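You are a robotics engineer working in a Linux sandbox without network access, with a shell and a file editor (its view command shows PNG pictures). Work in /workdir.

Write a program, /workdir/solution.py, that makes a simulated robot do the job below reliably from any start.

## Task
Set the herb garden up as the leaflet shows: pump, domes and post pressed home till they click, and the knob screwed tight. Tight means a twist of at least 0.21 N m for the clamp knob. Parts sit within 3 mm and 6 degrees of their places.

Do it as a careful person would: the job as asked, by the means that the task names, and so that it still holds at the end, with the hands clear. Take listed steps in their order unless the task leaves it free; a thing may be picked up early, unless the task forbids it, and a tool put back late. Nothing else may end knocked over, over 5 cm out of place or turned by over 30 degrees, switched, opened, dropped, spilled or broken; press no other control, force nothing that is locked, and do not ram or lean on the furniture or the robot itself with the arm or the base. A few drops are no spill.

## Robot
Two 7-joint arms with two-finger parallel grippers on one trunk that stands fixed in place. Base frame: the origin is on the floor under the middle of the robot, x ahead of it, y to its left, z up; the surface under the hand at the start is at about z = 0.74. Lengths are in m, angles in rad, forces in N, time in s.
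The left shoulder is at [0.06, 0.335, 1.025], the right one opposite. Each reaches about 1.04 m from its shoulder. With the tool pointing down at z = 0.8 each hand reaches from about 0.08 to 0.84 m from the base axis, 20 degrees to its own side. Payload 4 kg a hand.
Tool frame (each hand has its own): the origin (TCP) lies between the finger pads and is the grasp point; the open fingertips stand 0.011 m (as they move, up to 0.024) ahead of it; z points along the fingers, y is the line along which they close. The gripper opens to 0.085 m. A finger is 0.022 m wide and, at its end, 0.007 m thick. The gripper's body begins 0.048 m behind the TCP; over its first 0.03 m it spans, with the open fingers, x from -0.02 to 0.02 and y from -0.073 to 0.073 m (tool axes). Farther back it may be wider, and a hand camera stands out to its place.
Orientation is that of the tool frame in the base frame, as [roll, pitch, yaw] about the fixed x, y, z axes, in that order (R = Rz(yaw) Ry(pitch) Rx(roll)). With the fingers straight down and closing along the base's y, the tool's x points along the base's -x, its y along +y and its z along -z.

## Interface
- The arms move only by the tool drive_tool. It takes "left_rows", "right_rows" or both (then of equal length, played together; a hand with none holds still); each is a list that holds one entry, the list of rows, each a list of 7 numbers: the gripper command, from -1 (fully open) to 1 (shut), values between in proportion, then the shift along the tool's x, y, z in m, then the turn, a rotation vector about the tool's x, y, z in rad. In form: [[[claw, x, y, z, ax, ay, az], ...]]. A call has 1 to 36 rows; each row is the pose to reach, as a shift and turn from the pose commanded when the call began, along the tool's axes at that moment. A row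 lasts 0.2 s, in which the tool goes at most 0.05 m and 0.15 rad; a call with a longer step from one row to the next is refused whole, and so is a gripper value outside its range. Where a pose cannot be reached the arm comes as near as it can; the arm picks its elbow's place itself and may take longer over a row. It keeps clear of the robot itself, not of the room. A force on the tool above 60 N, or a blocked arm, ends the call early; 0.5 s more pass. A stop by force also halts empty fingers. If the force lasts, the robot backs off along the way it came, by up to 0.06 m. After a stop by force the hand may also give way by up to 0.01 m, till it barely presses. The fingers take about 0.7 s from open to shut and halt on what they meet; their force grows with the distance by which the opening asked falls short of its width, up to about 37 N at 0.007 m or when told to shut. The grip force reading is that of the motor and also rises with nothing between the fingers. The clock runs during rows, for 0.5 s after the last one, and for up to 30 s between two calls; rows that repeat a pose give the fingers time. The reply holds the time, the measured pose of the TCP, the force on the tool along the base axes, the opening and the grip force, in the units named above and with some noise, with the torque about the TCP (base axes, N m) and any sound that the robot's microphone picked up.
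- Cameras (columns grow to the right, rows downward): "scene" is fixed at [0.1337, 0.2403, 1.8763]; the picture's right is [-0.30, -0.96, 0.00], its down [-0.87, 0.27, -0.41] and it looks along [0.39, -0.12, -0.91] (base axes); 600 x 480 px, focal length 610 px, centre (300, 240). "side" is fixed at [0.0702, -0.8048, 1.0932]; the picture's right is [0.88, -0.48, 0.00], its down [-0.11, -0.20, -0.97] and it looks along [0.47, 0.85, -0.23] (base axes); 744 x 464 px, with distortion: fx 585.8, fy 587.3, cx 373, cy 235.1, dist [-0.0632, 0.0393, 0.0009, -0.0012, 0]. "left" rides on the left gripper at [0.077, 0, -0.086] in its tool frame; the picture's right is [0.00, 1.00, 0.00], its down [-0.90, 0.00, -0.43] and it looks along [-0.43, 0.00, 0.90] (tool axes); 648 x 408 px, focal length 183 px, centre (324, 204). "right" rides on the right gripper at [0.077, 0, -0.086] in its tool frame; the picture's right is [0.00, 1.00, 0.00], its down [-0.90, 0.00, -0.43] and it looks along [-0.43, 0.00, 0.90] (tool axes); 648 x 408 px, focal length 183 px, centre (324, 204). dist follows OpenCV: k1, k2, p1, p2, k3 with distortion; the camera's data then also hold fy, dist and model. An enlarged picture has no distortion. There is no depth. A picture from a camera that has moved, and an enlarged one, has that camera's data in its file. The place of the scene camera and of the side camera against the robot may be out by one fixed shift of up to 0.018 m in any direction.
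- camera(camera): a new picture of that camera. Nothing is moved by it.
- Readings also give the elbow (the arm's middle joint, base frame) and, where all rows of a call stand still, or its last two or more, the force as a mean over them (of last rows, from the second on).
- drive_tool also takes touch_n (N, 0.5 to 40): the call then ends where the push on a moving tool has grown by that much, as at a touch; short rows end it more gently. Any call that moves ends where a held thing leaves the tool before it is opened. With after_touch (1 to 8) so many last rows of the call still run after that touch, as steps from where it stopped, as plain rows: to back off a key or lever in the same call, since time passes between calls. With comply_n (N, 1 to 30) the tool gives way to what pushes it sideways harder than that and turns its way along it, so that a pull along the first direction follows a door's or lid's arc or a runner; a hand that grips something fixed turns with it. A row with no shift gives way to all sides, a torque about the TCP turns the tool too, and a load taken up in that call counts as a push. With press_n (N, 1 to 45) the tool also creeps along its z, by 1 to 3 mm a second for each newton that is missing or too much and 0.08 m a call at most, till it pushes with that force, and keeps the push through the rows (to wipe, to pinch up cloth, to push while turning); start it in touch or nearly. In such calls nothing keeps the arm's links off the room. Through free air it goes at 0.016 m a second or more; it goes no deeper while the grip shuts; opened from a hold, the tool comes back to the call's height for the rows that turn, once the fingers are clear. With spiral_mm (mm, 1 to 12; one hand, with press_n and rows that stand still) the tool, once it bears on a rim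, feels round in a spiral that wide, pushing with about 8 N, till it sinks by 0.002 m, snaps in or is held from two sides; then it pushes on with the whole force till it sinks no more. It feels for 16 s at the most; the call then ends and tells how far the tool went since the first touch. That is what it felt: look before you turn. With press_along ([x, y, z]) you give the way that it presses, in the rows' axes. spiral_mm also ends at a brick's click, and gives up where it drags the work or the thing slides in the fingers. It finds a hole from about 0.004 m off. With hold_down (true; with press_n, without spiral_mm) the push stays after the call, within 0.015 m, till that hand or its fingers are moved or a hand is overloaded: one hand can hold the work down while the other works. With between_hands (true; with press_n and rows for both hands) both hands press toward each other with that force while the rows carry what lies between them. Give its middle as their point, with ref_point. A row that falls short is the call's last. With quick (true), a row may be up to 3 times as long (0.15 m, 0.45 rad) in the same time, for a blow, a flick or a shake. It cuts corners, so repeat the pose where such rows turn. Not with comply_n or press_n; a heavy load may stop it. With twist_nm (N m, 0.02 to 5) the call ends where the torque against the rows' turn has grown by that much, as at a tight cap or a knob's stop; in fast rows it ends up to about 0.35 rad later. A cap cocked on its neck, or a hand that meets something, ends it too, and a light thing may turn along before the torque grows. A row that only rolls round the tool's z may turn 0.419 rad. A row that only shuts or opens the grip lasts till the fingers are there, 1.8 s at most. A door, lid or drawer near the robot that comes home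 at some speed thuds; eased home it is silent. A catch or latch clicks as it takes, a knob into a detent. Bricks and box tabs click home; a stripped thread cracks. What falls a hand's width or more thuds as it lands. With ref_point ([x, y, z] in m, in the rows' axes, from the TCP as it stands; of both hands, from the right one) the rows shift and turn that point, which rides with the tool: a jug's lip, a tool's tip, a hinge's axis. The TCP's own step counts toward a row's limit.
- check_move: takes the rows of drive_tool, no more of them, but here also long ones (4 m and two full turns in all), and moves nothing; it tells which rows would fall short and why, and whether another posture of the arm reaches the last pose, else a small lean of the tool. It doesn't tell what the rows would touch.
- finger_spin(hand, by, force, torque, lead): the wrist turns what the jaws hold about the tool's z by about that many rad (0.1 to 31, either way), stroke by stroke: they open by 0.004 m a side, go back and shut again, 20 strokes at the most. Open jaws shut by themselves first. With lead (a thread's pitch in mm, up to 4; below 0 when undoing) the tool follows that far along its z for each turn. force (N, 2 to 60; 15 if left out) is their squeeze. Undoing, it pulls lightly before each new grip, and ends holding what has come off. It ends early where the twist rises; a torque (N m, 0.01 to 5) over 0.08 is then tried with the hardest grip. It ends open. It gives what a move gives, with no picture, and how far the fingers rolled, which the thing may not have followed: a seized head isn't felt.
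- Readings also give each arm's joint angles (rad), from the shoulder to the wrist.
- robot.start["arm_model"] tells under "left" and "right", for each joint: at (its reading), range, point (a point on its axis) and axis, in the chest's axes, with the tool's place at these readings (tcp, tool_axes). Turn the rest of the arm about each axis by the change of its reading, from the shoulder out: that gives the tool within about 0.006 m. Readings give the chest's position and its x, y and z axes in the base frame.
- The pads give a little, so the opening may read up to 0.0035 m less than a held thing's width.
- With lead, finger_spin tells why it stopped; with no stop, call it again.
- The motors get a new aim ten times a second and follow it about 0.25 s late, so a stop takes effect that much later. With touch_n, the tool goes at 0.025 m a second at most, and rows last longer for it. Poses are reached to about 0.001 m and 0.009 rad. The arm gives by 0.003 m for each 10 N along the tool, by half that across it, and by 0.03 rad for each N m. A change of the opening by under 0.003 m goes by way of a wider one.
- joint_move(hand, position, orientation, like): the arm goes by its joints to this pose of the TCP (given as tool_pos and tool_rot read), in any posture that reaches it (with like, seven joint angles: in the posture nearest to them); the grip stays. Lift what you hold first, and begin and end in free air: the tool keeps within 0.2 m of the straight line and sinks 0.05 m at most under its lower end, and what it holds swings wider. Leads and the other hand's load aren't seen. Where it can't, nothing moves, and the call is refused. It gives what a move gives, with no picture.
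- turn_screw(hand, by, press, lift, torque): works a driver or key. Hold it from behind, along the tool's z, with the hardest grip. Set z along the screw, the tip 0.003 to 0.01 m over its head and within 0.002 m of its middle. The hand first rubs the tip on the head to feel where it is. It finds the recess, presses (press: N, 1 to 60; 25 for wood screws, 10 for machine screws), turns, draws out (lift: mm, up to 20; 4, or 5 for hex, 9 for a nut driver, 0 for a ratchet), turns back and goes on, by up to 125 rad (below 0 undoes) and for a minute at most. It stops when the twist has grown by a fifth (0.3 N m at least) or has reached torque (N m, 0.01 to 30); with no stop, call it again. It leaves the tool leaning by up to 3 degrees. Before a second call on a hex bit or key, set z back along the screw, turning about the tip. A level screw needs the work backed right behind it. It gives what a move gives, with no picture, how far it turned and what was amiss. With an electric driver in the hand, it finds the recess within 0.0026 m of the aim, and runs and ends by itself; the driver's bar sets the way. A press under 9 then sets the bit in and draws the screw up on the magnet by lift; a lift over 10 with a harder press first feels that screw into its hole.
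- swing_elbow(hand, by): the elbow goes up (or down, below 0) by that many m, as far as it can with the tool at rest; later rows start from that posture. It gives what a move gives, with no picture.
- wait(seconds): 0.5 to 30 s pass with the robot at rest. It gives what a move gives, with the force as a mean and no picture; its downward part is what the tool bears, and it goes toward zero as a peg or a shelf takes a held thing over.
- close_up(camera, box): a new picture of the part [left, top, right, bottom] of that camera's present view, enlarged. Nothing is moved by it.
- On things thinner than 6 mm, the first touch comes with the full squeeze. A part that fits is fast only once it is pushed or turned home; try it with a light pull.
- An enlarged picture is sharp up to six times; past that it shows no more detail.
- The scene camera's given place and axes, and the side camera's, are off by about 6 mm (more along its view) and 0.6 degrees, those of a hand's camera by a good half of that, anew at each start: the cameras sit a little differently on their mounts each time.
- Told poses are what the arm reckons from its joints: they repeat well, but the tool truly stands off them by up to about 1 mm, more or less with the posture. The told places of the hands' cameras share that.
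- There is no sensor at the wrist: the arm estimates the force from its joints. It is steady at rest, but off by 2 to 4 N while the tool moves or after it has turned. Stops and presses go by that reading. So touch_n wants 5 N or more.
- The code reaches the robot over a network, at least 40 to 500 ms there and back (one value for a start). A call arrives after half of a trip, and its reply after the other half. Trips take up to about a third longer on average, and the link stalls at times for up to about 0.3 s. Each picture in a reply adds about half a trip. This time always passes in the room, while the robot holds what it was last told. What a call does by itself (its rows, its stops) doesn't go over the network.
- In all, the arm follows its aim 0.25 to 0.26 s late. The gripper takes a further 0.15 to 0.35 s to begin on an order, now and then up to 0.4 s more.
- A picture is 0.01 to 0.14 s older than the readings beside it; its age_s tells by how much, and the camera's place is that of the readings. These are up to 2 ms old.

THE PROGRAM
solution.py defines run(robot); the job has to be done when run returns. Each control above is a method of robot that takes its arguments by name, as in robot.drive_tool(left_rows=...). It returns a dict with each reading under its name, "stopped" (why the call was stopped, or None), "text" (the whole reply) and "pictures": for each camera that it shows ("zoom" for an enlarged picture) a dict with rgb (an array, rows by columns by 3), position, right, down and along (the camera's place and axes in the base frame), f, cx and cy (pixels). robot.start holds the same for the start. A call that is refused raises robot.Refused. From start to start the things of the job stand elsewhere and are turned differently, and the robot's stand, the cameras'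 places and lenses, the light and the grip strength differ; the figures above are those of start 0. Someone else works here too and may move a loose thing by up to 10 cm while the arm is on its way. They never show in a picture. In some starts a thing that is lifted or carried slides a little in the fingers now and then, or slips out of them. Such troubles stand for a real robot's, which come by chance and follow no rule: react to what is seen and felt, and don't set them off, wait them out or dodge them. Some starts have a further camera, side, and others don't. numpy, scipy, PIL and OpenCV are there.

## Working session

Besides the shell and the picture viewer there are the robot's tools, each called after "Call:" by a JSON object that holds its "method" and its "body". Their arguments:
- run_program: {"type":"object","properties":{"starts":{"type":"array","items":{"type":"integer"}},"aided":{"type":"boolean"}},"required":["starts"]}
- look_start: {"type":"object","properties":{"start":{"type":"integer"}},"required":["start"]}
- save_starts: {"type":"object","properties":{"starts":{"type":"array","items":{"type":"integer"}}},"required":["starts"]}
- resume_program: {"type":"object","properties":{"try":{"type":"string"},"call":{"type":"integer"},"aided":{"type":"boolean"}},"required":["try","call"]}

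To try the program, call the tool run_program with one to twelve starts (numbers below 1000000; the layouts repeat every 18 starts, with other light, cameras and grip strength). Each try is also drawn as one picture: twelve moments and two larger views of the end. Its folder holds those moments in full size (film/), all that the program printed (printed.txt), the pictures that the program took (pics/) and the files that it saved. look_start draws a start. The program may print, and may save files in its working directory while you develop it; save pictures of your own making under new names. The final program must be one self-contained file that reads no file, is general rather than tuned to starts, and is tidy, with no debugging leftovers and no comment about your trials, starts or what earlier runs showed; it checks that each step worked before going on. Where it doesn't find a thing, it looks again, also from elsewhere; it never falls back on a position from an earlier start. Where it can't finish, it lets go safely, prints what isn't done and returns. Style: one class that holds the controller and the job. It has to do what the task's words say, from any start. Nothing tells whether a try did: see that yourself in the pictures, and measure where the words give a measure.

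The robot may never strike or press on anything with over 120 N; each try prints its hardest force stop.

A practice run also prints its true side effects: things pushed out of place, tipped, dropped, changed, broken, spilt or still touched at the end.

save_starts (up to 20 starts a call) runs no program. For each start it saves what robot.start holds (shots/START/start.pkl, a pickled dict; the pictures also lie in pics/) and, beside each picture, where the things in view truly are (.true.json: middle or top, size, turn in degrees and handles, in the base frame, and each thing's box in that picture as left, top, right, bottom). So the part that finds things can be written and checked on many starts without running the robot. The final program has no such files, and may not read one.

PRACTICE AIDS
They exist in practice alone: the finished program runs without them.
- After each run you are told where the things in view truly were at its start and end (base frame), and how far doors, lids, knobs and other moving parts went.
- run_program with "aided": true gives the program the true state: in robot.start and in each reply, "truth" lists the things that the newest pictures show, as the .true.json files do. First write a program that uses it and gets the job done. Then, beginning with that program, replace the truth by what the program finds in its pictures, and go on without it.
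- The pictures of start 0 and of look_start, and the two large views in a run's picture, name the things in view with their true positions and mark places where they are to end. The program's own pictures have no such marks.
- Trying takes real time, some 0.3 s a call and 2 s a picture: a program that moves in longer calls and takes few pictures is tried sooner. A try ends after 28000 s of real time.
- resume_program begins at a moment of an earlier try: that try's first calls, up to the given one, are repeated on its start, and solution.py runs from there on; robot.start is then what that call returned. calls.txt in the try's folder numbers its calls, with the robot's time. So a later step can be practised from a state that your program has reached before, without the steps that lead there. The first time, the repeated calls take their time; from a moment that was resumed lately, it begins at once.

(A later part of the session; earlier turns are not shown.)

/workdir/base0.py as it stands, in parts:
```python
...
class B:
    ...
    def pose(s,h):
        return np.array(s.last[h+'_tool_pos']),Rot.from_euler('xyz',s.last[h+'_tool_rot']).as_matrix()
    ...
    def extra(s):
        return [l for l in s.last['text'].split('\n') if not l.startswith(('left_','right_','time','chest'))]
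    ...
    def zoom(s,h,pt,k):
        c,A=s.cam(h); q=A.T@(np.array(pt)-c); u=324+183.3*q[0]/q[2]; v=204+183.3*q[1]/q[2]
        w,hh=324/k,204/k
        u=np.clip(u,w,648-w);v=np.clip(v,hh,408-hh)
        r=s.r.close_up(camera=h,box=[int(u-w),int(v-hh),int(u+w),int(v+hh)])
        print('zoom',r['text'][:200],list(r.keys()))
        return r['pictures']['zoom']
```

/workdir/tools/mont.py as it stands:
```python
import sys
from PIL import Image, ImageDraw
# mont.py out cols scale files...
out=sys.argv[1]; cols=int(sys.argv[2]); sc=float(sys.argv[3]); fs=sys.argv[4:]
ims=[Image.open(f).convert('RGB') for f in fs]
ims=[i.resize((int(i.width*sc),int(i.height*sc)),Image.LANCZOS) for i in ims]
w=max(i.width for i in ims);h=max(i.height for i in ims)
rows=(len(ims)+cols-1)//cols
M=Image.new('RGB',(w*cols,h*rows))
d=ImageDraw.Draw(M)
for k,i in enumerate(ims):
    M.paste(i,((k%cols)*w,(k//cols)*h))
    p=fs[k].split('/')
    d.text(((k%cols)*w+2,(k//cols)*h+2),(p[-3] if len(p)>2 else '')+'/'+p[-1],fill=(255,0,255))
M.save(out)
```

Call:
{"method": "run_program", "body": {"starts": [4], "aided": true}}

```text
start 4: the program ran to its end; ended at 46 s after 52 calls; force stops 0; side effects: none; picture: runs/003_start4/film.png
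truly, at the start (base frame, m): herb garden tank middle [0.721, 0.081, 0.78], turned -83.0 degrees; planting deck middle [0.494, 0.424, 0.746], turned 83.0 degrees; net basket middle [0.571, -0.081, 0.765], turned 51.0 degrees; basil seed plug middle [0.721, -0.219, 0.769], turned -113.0 degrees; net basket middle [0.4, -0.235, 0.765], turned -59.0 degrees; basil seed plug middle [0.485, -0.266, 0.769], turned -157.0 degrees; net basket middle [0.772, -0.346, 0.765], turned -14.0 degrees; basil seed plug middle [0.913, -0.213, 0.769], turned 77.0 degrees; grow light hood middle [0.695, 0.447, 0.75], turned -109.0 degrees; water pump middle [0.526, 0.118, 0.755], turned 94.0 degrees; grow dome middle [0.444, 0.128, 0.76], turned 174.0 degrees; grow dome middle [0.466, -0.121, 0.76], turned -38.0 degrees; grow dome middle [0.782, -0.106, 0.76], turned -39.0 degrees; lamp post middle [0.802, 0.273, 0.847], turned -96.0 degrees; clamp knob middle [0.535, 0.215, 0.75], turned 137.0 degrees
truly, at the end (base frame, m): herb garden tank middle [0.721, 0.081, 0.78], turned -83.0 degrees; planting deck middle [0.494, 0.424, 0.746], turned 83.0 degrees; net basket middle [0.571, -0.081, 0.765], turned 51.0 degrees; basil seed plug middle [0.721, -0.219, 0.769], turned -113.0 degrees; net basket middle [0.4, -0.235, 0.765], turned -59.0 degrees; basil seed plug middle [0.485, -0.266, 0.769], turned -157.0 degrees; net basket middle [0.772, -0.346, 0.765], turned -14.0 degrees; basil seed plug middle [0.913, -0.213, 0.769], turned 77.0 degrees; grow light hood middle [0.695, 0.447, 0.75], turned -109.0 degrees; water pump middle [0.526, 0.118, 0.755], turned 94.0 degrees; grow dome middle [0.444, 0.128, 0.76], turned 174.0 degrees; grow dome middle [0.466, -0.121, 0.76],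 turned -38.0 degrees; grow dome middle [0.782, -0.106, 0.76], turned -39.0 degrees; lamp post middle [0.802, 0.273, 0.847], turned -96.0 degrees; clamp knob middle [0.535, 0.215, 0.75], turned 137.0 degrees
t32.5 right [ 0.466 -0.121  0.9  ] err [ 0.2 -1.  -0.2] F [-1.0, -0.2, -0.2] w 0.0853 0.1 None [] ["right joints allow a turn about the tool's z of: [6.283, -1.396]"]
t34.3 right [ 0.466 -0.121  0.83 ] err [-0.1  0.   0.3] F [-1.8, -0.4, 1.0] w 0.0853 0.1 None [] ["right joints allow a turn about the tool's z of: [6.283, -1.396]"]
zoom 4.98 times; it has an f, cx and cy of its own ['stopped', 'text', '4.98 times; it has an f, cx and cy of its own', 'truth', 'pictures']
t35.4 right [ 0.541 -0.121  0.85 ] err [-0.8  0.   0.2] F [-0.5, 0.0, 0.1] w 0.0853 0.1 None [] ["right joints allow a turn about the tool's z of: [6.283, -1.047]"]
zoom 4.98 times; it has an f, cx and cy of its own ['stopped', 'text', '4.98 times; it has an f, cx and cy of its own', 'truth', 'pictures']
t36.5 right [ 0.571 -0.081  0.9  ] err [ 0.2 -0.2  0.4] F [-0.6, -0.2, 0.1] w 0.0853 0.0 None [] ["right joints allow a turn about the tool's z of: [6.283, -1.047]"]
t37.5 right [ 0.571 -0.081  0.83 ] err [-0.5  0.7  0.5] F [-0.6, 0.7, 0.9] w 0.0853 0.1 None [] ["right joints allow a turn about the tool's z of: [6.283, -1.047]"]
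zoom 4.98 times; it has an f, cx and cy of its own ['stopped', 'text', '4.98 times; it has an f, cx and cy of its own', 'truth', 'pictures']
t38.5 right [ 0.646 -0.081  0.85 ] err [-1.1  0.1 -0.6] F [0.1, 0.3, -0.5] w 0.0853 0.0 None [] ["right joints allow a turn about the tool's z of: [6.109, -0.873]"]
zoom 4.98 times; it has an f, cx and cy of its own ['stopped', 'text', '4.98 times; it has an f, cx and cy of its own', 'truth', 'pictures']
t40.6 right [ 0.485 -0.266  0.9  ] err [-0.2  0.   0.6] F [-0.1, 0.4, 0.0] w 0.0853 0.2 None [] ["right joints allow a turn about the tool's z of: [6.283, -1.047]"]
t41.6 right [ 0.485 -0.266  0.83 ] err [-0.1  0.2 -0.1] F [-0.6, -0.1, 0.2] w 0.0853 0.2 None [] ["right joints allow a turn about the tool's z of: [6.283, -1.047]"]
zoom 5.02 times; it has an f, cx and cy of its own ['stopped', 'text', '5.02 times; it has an f, cx and cy of its own', 'truth', 'pictures']
t42.7 right [ 0.56  -0.266  0.85 ] err [ 0.3  0.3 -0.4] F [-1.6, 0.6, -1.3] w 0.0853 0.0 None [] ["right joints allow a turn about the tool's z of: [6.283, -0.873]"]
zoom 4.98 times; it has an f, cx and cy of its own ['stopped', 'text', '4.98 times; it has an f, cx and cy of its own', 'truth', 'pictures']
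t45.2 right [ 0.35 -0.45  1.08] err [-0.2 -0.4  0.3] F [0.1, -0.1, -0.2] w 0.0853 0.0 None [] ["right joints allow a turn about the tool's z of: [6.283, -0.698]"]
```

```bash
cd /workdir; head -22 runs/003_start4/printed.txt | cut -c1-250; P=runs/003_start4/pics; F=($(ls $P/*zoom.png)); echo ${#F[@]}; cat ${F[0]%.png}.json; python3 tools/mont.py v/a.png 3 1 ${F[@]:0:9};python3 tools/mont.py v/b.png 3 0.9 ${F[@]:9:7}; python3 tools/mont.py v/c.png 3 0.8 ${F[@]:16:8}
```

```text
t2.4 right [ 0.35 -0.45  1.08] err [ 1.3 -0.5  0.4] F [0.0, -0.9, 0.9] w 0.0853 0.1 None [] ["right joints allow a turn about the tool's z of: [6.283, -0.698]"]
time: 2.4
left_tool_pos: [0.4333, 0.154, 1.0921]
left_tool_rot: [-3.142, 0.0, 3.142]
left_contact_force: [0.6, 0.1, 0.3]
left_wrist_torque: [-0.09, -0.18, 0.01]
left_grip_width: 0.0853
left_grip_force: 0.0
left_joint angles: [-0.14, 0.34, -0.831, 1.412, 0.25, 1.497, 2.461]
left_elbow: [0.194, 0.356, 1.4231]
right_tool_pos: [0.3513, -0.4505, 1.0804]
right_tool_rot: [-3.141, 0.002, 3.141]
right_contact_force: [0.0, -0.9, 0.9]
right_wrist_torque: [0.24, 0.09, -0.02]
right_grip_width: 0.0853
right_grip_force: 0.1
right_joint angles: [-1.492, 0.653, -1.883, 1.71, 0.618, 1.644, 2.73]
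right_elbow: [0.0661, -0.5811, 1.3631]
right joints allow a turn about the tool's z of: [6.283, -0.698]
chest position: [-0.0001, 0.0001, 1.0249]
chest axes: [[1.0, 0.0, 0.0], [0.0, 1.0, 0.0], [0.0, 0.0, 1.0]] dict_keys(['stopped', 'text', 'time', 'left_tool_pos', 'left_tool_rot', 'left_contact_force', 'left_wrist_torque', 'left_grip_width', 'left_grip_force', 'left_joint angles', 'left_elbow'
t3.3 left [0.5  0.2  1.08] err [0.5 0.  0.4] F [-0.8, -0.4, -0.1] w 0.0853 0.0 None [] ["left joints allow a turn about the tool's z of: [1.047, -6.109]"]
24
{"position": [0.6227, 0.1153, 1.0948], "right": [-0.0006, 1.0, -0.0006], "down": [0.9017, 0.0009, 0.4323], "along": [0.4323, -0.0003, -0.9017], "f": 642.0, "cx": 392.3, "cy": 298.6, "age_s": 0.029}
```

View /workdir/v/a.png

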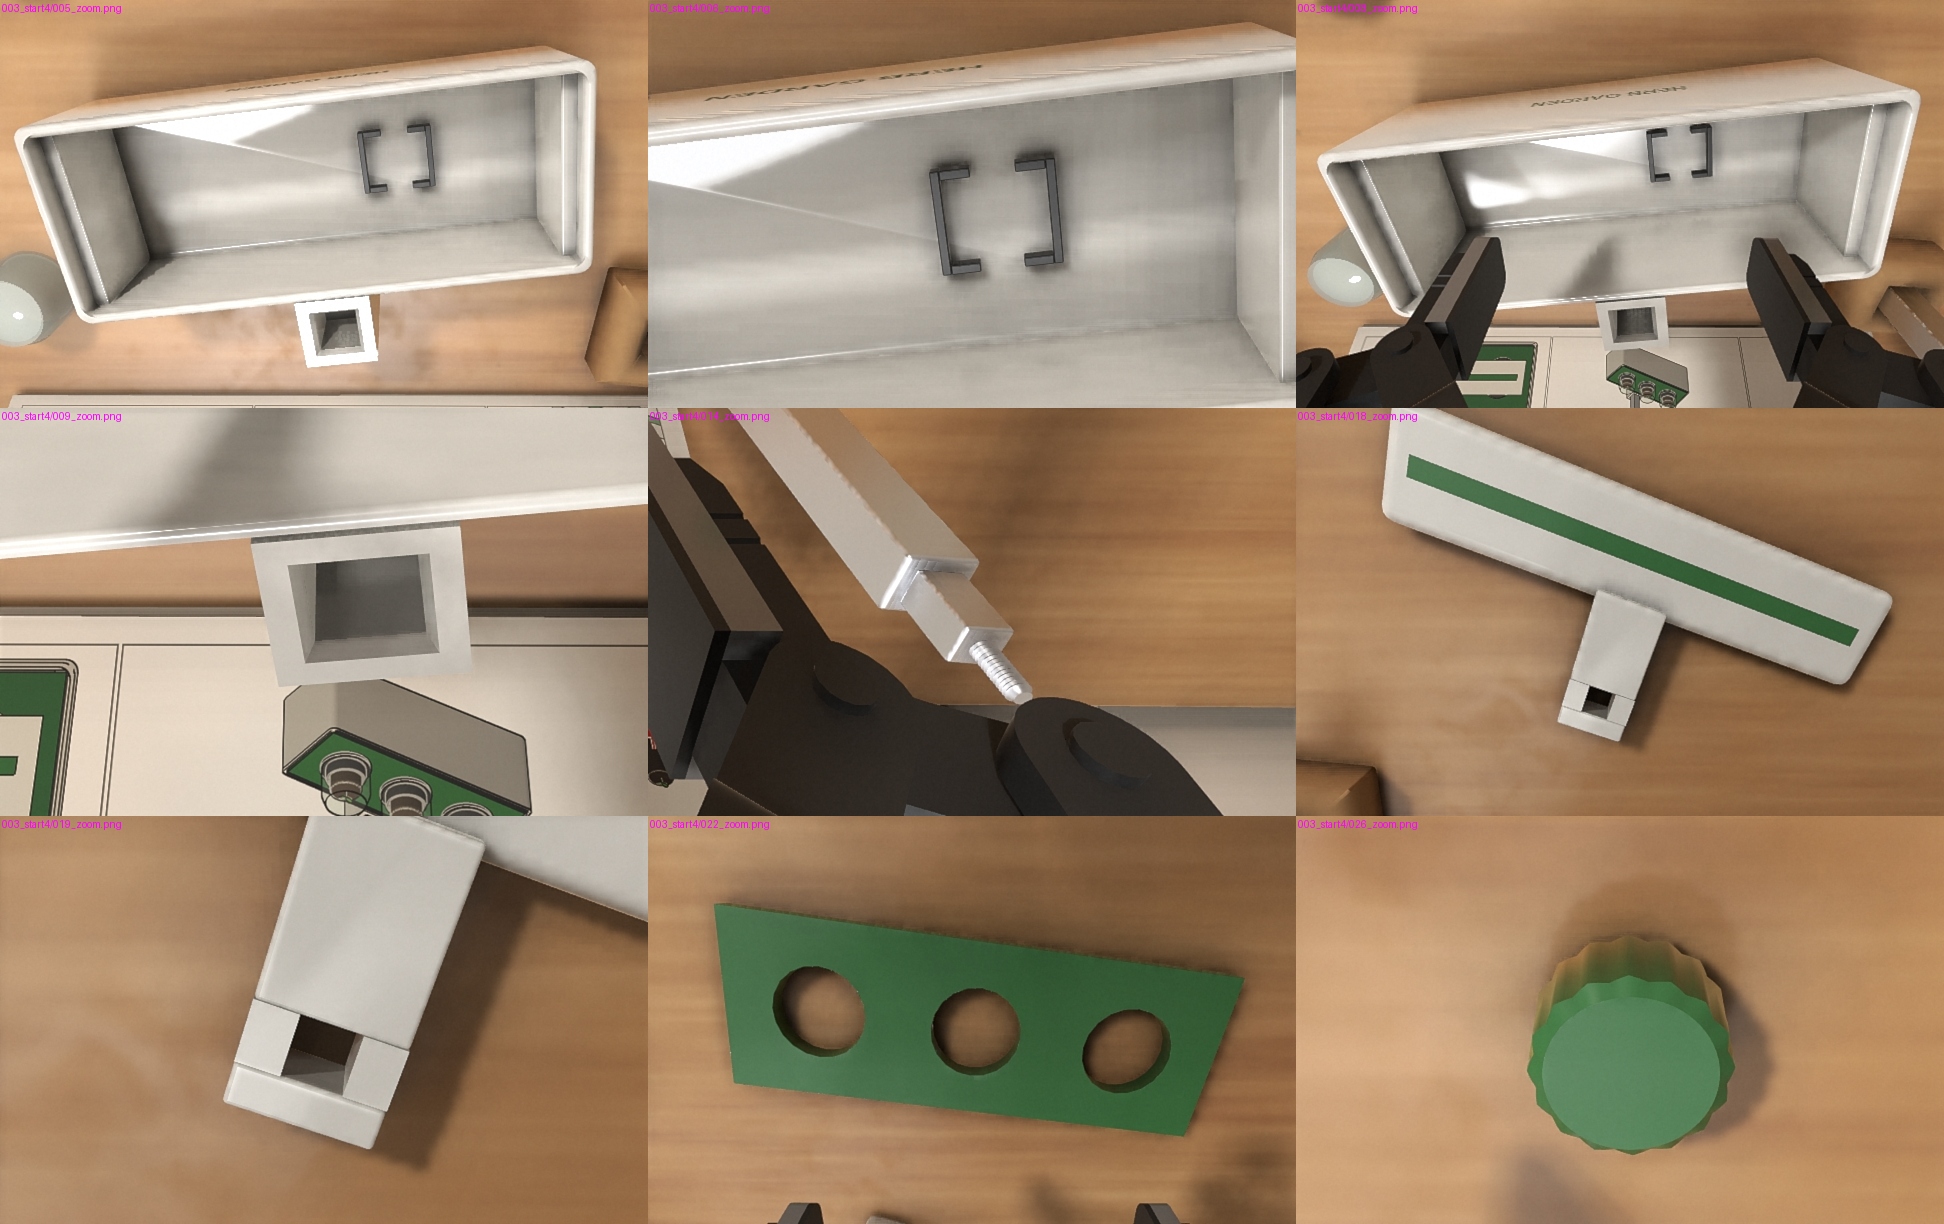

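View /workdir/v/b.png

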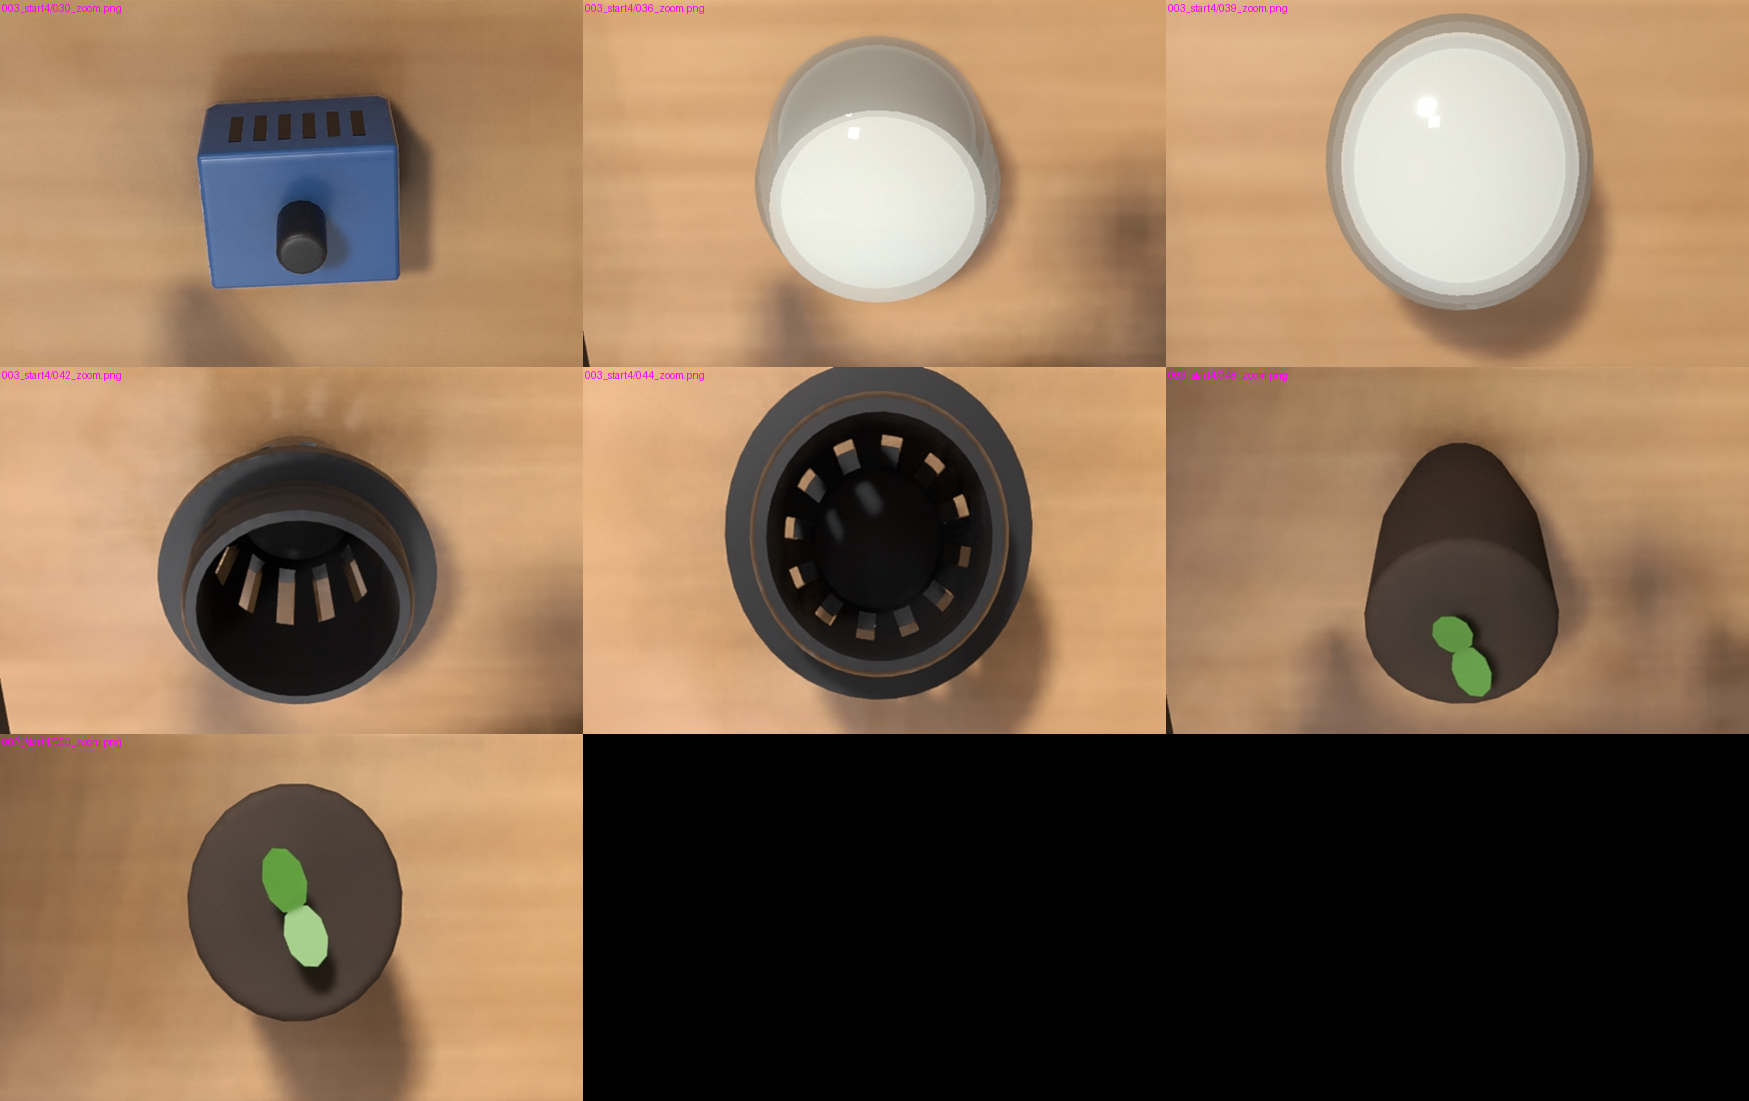

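View /workdir/v/c.png

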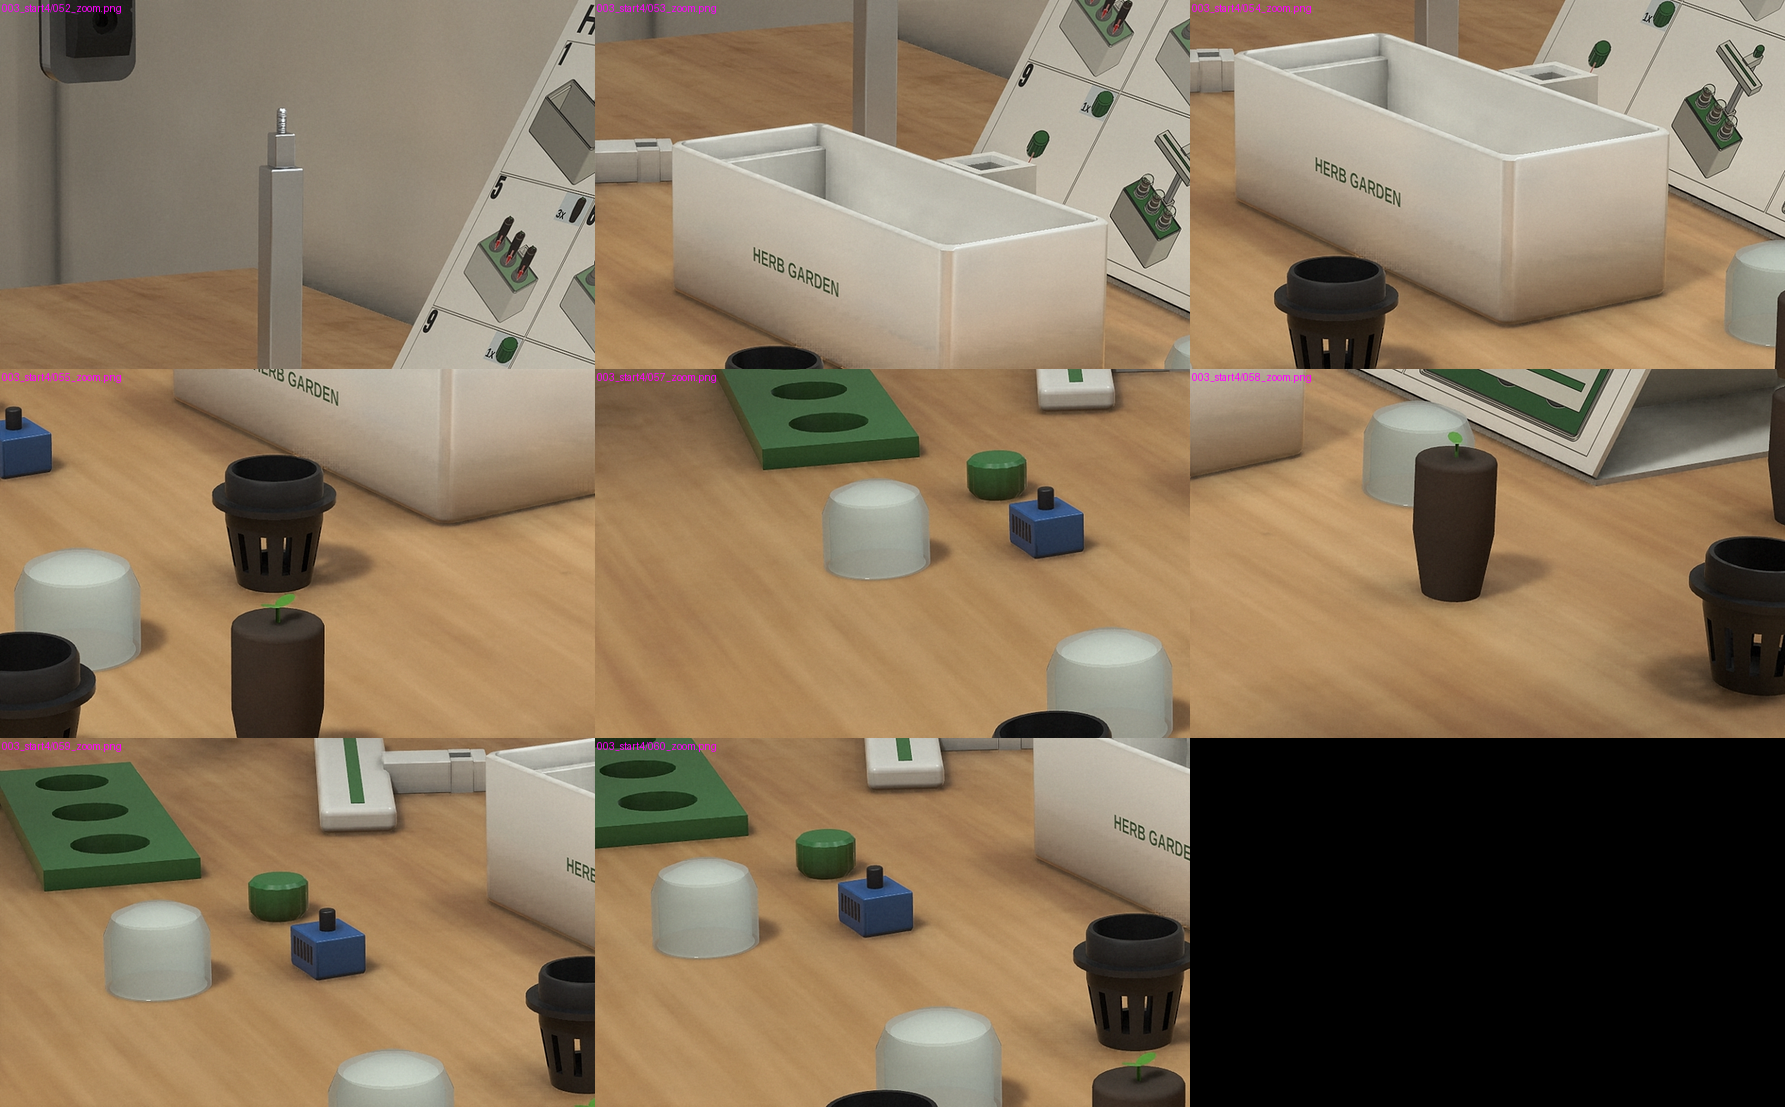

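```bash
cd /workdir; grep -v zoom runs/003_start4/printed.txt | sed -n 22,32p | cut -c1-330; cat >> base0.py <<'E'
def frame(yaw,tilt=0):
    h=np.array([np.cos(yaw),np.sin(yaw),0]);Z=np.array([0,0,1.])
    z=-np.cos(tilt)*Z+np.sin(tilt)*h; x=np.cos(tilt)*h+np.sin(tilt)*Z
    return np.array([x,np.cross(z,x),z]).T
def rz(a): return Rot.from_euler('z',a).as_matrix()
class B2(B):
    def __init__(s,robot):
        super().__init__(robot)
        s.yt={}
        for h in ('left','right'):
            p,R=s.pose(h); y=np.arctan2(R[0,1],-R[1,1]); 
            s.yt[h]=(s.unwrap(h,p,y),np.arctan2(R[2,0],-R[2,2]))
            s.claw[h]=-1 if s.last[h+'_grip_width']>0.083 else (1 if s.last[h+'_grip_force']>5 else 1-2*s.last[h+'_grip_width']/0.085)
    def unwrap(s,h,p,y):
        az=np.arctan2(p[1]-(0.335 if h=='left' else -0.335),p[0]-0.06)
        return az+(y-az+np.pi)%(2*np.pi)-np.pi
    def go(s,h,p=None,yaw=None,tilt=None,w=None,step=0.04,tail=0,**kw):
        p0,R0=s.cmd[h]; y0,t0=s.yt[h]
        p=p0 if p is None else np.array(p,float)
        y1=y0 if yaw is None else s.unwrap(h,p,yaw); t1=t0 if tilt is None else tilt
        if w is not None: s.claw[h]=float(np.clip(1-2*w/0.085,-1,1))
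        n=int(max(1,np.ceil(np.linalg.norm(p-p0)/step),np.ceil(np.hypot(y1-y0,t1-t0)/0.13)))
        W=[(p0+(p-p0)*k/n,frame(y0+(y1-y0)*k/n,t0+(t1-t0)*k/n)) for k in range(1,n+1)]
        W+=[W[-1]]*tail
        while W:
            c,W=W[:36],W[36:]
            p0,R0=s.cmd[h]
            rows=[[float(x) for x in (s.claw[h],*(R0.T@(q-p0)),*Rot.from_matrix(R0.T@R).as_rotvec())] for q,R in c]
            s.last=s.r.drive_tool(**{h+'_rows':[rows]},**kw); s.cmd[h]=c[-1]
            if s.last['stopped']: break
        s.yt[h]=(y1,t1)
        e=s.pose(h)[0]-p; er=Rot.from_matrix(s.pose(h)[1]@frame(y1,t1).T).as_rotvec()
        if s.last['stopped'] or np.linalg.norm(e)>0.004 or 'press_n' in kw: s.cmd[h]=s.pose(h)
        L=s.last
        print('t%.1f'%L['time'],h[0],np.round(s.pose(h)[0],4),'e',np.round(e*1000,1),np.round(er*1000),'F',L[h+'_contact_force'],'M',L[h+'_wrist_torque'],'w',L[h+'_grip_width'],L[h+'_grip_force'],[x for x in s.extra() if 'joints allow' not in x])
        return L
    def truth(s,name=None,cam='scene'):
        T=s.r.camera(camera=cam)['truth']
        for t in T:
            if name and t['name'].split()[-1] in name: print('   TRUE',t['name'],t['centre'],t['yaw'],t['tilt'],t['foot_top_z'])
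        return T
E
sed -i "/print('zoom'/d" base0.py
cat base0.py - > solution.py <<'E'
def run(robot):
    b=B2(robot)
    T=b.T
    C=lambda n,i=0:np.array(T[n][i]['centre'])
    b.go('right',[0.4,-0.5,1.05],0)
    b.go('right',[0.4,-0.55,0.9],0,tail=2)
    def fingers(h):
        robot.camera(camera=h)
        robot.close_up(camera=h,box=[216,190,432,326])
        b.go(h,w=0);robot.close_up(camera=h,box=[270,210,378,278]); b.go(h,w=0.085)
    fingers('right')
    h='left'
    d=C('deck')
    b.go(h,[d[0],d[1],1.05],0)
    for yaw,tilt,z in [(0,0,0.86),(1.5,0,0.86),(2.4,0,0.9),(-1.5,0,0.86),(-2.5,0,0.84),(0,0.5,0.84),(0.8,0.5,0.86),(-0.8,-0.3,0.9)]:
        R=frame(yaw,tilt); al=R@[-0.43,0,0.9]; c=R@[0.077,0,-0.086]
        k=(z+c[2]-0.75)/-al[2]; p=d-al*k*0.8-c; p[2]=z
        b.go(h,p,yaw,tilt,tail=3); b.zoom(h,d,2)
    b.go(h,[0.45,0.65,0.9],0,0,tail=2)
    fingers('left')
    if abs(C('tank')[0]-0.721)<0.002:
        a=np.radians(T['tank'][0]['yaw']); g=C('tank')+rz(a)@[-0.02,-0.064,0.04]
        b.go(h,[0.5,0.4,1.0]);b.go(h,g+[0,0,0.15],a+np.pi,0,w=0.04); b.go(h,g); b.go(h,w=0); b.go(h,g+[-0.07,0.03,0],step=0.01);b.go(h,tail=3);b.go(h,g+[-0.07,0.03,0.02],step=0.01,tail=3); b.truth('tank');b.go(h,g+[-0.07,0.03,0],step=0.01); b.go(h,w=0.04); b.go(h,g+[-0.07,0.03,0.15])
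        print(robot.check_move(left_rows=[[[0,0,0.3,0,0,0,0]]]))
        print(robot.check_move(left_rows=[[[0,0,-0.05,0,0,0,0],[0,0,-0.05,0,0,0,-3.]]]))
        print(robot.check_move(left_rows=[[[0,0,-0.05,0,0,0,0]]]))
E
```

```text
t3.3 left [0.5  0.2  1.08] err [0.5 0.  0.4] F [-0.8, -0.4, -0.1] w 0.0853 0.0 None [] ["left joints allow a turn about the tool's z of: [1.047, -6.109]"]
t5.8 left [0.781 0.081 0.98 ] err [-81.3  34.1  28. ] F [0.5, -1.6, 0.5] w 0.0853 0.1 None [] ['left hand out of reach, approached as far as the arm can: row 6 (row 6: joint 4 at its end (1 is at the shoulder); short by 0.012 m and 0.0 rad)', "left joints allow a turn about the tool's z of: [0.175, -5.76]"]
t7.8 left [0.691 0.081 0.87 ] err [0.5 0.6 0. ] F [1.7, -0.9, -0.2] w 0.0853 0.0 None [] ["left joints allow a turn about the tool's z of: [0.524, -5.934]"]
t9.6 left [0.691 0.081 1.05 ] err [ -1.1   0.4 -46.1] F [0.7, 0.7, 0.1] w 0.0853 0.1 None [] ['left hand out of reach, approached as far as the arm can: row 4 (row 4: joint 4 at its end (1 is at the shoulder); short by 0.009 m and 0.0 rad)', "left joints allow a turn about the tool's z of: [0.349, -5.76]"]
t10.4 left [0.802 0.273 1.05 ] err [-108.3 -183.8  -43.3] F [1.2, 0.0, 0.1] w 0.0853 0.0 None [] ['left hand out of reach, approached as far as the arm can: row 1 (row 1: joint 4 at its end (1 is at the shoulder); short by 0.029 m and 0.0 rad)', "left joints allow a turn about the tool's z of: [0.175, -5.76]"]
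t11.2 left [0.832 0.273 1.   ] err [-132.9 -175.4    5.1] F [0.9, 0.5, 1.2] w 0.0853 0.0 None [] ['left hand out of reach, approached as far as the arm can: row 1 (row 1: joint 4 at its end (1 is at the shoulder); short by 0.029 m and 0.0 rad)', "left joints allow a turn about the tool's z of: [0.175, -5.76]"]
t15.8 left [0.745 0.447 1.   ] err [-10.2 -65.8   1.4] F [1.0, -0.1, 0.9] w 0.0853 0.1 None [] ['left hand out of reach, approached as far as the arm can: row 7 (row 7: joint 7 at its end (1 is at the shoulder); short by 0.023 m and 0.0 rad)', "left joints allow a turn about the tool's z of: [0.0, -6.109]"]
t17.2 left [0.745 0.447 0.88 ] err [ 0.3 -0.1  0.4] F [0.2, -0.2, 2.5] w 0.0853 0.0 None [] ["left joints allow a turn about the tool's z of: [0.0, -5.934]"]
t19.1 left [0.595 0.447 0.9  ] err [0.6 0.2 0.1] F [1.7, -0.5, 1.8] w 0.0853 0.1 None [] ["left joints allow a turn about the tool's z of: [0.524, -6.283]"]
t20.0 left [0.514 0.424 0.88 ] err [ 0.2  0.4 -0.5] F [1.7, 0.8, 0.9] w 0.0853 0.1 None [] ["left joints allow a turn about the tool's z of: [0.698, -6.283]"]
t21.8 left [0.535 0.215 0.88 ] err [ 0.7  0.1 -0.9] F [0.7, 0.2, 0.3] w 0.0853 0.1 None [] ["left joints allow a turn about the tool's z of: [1.047, -6.283]"]
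```

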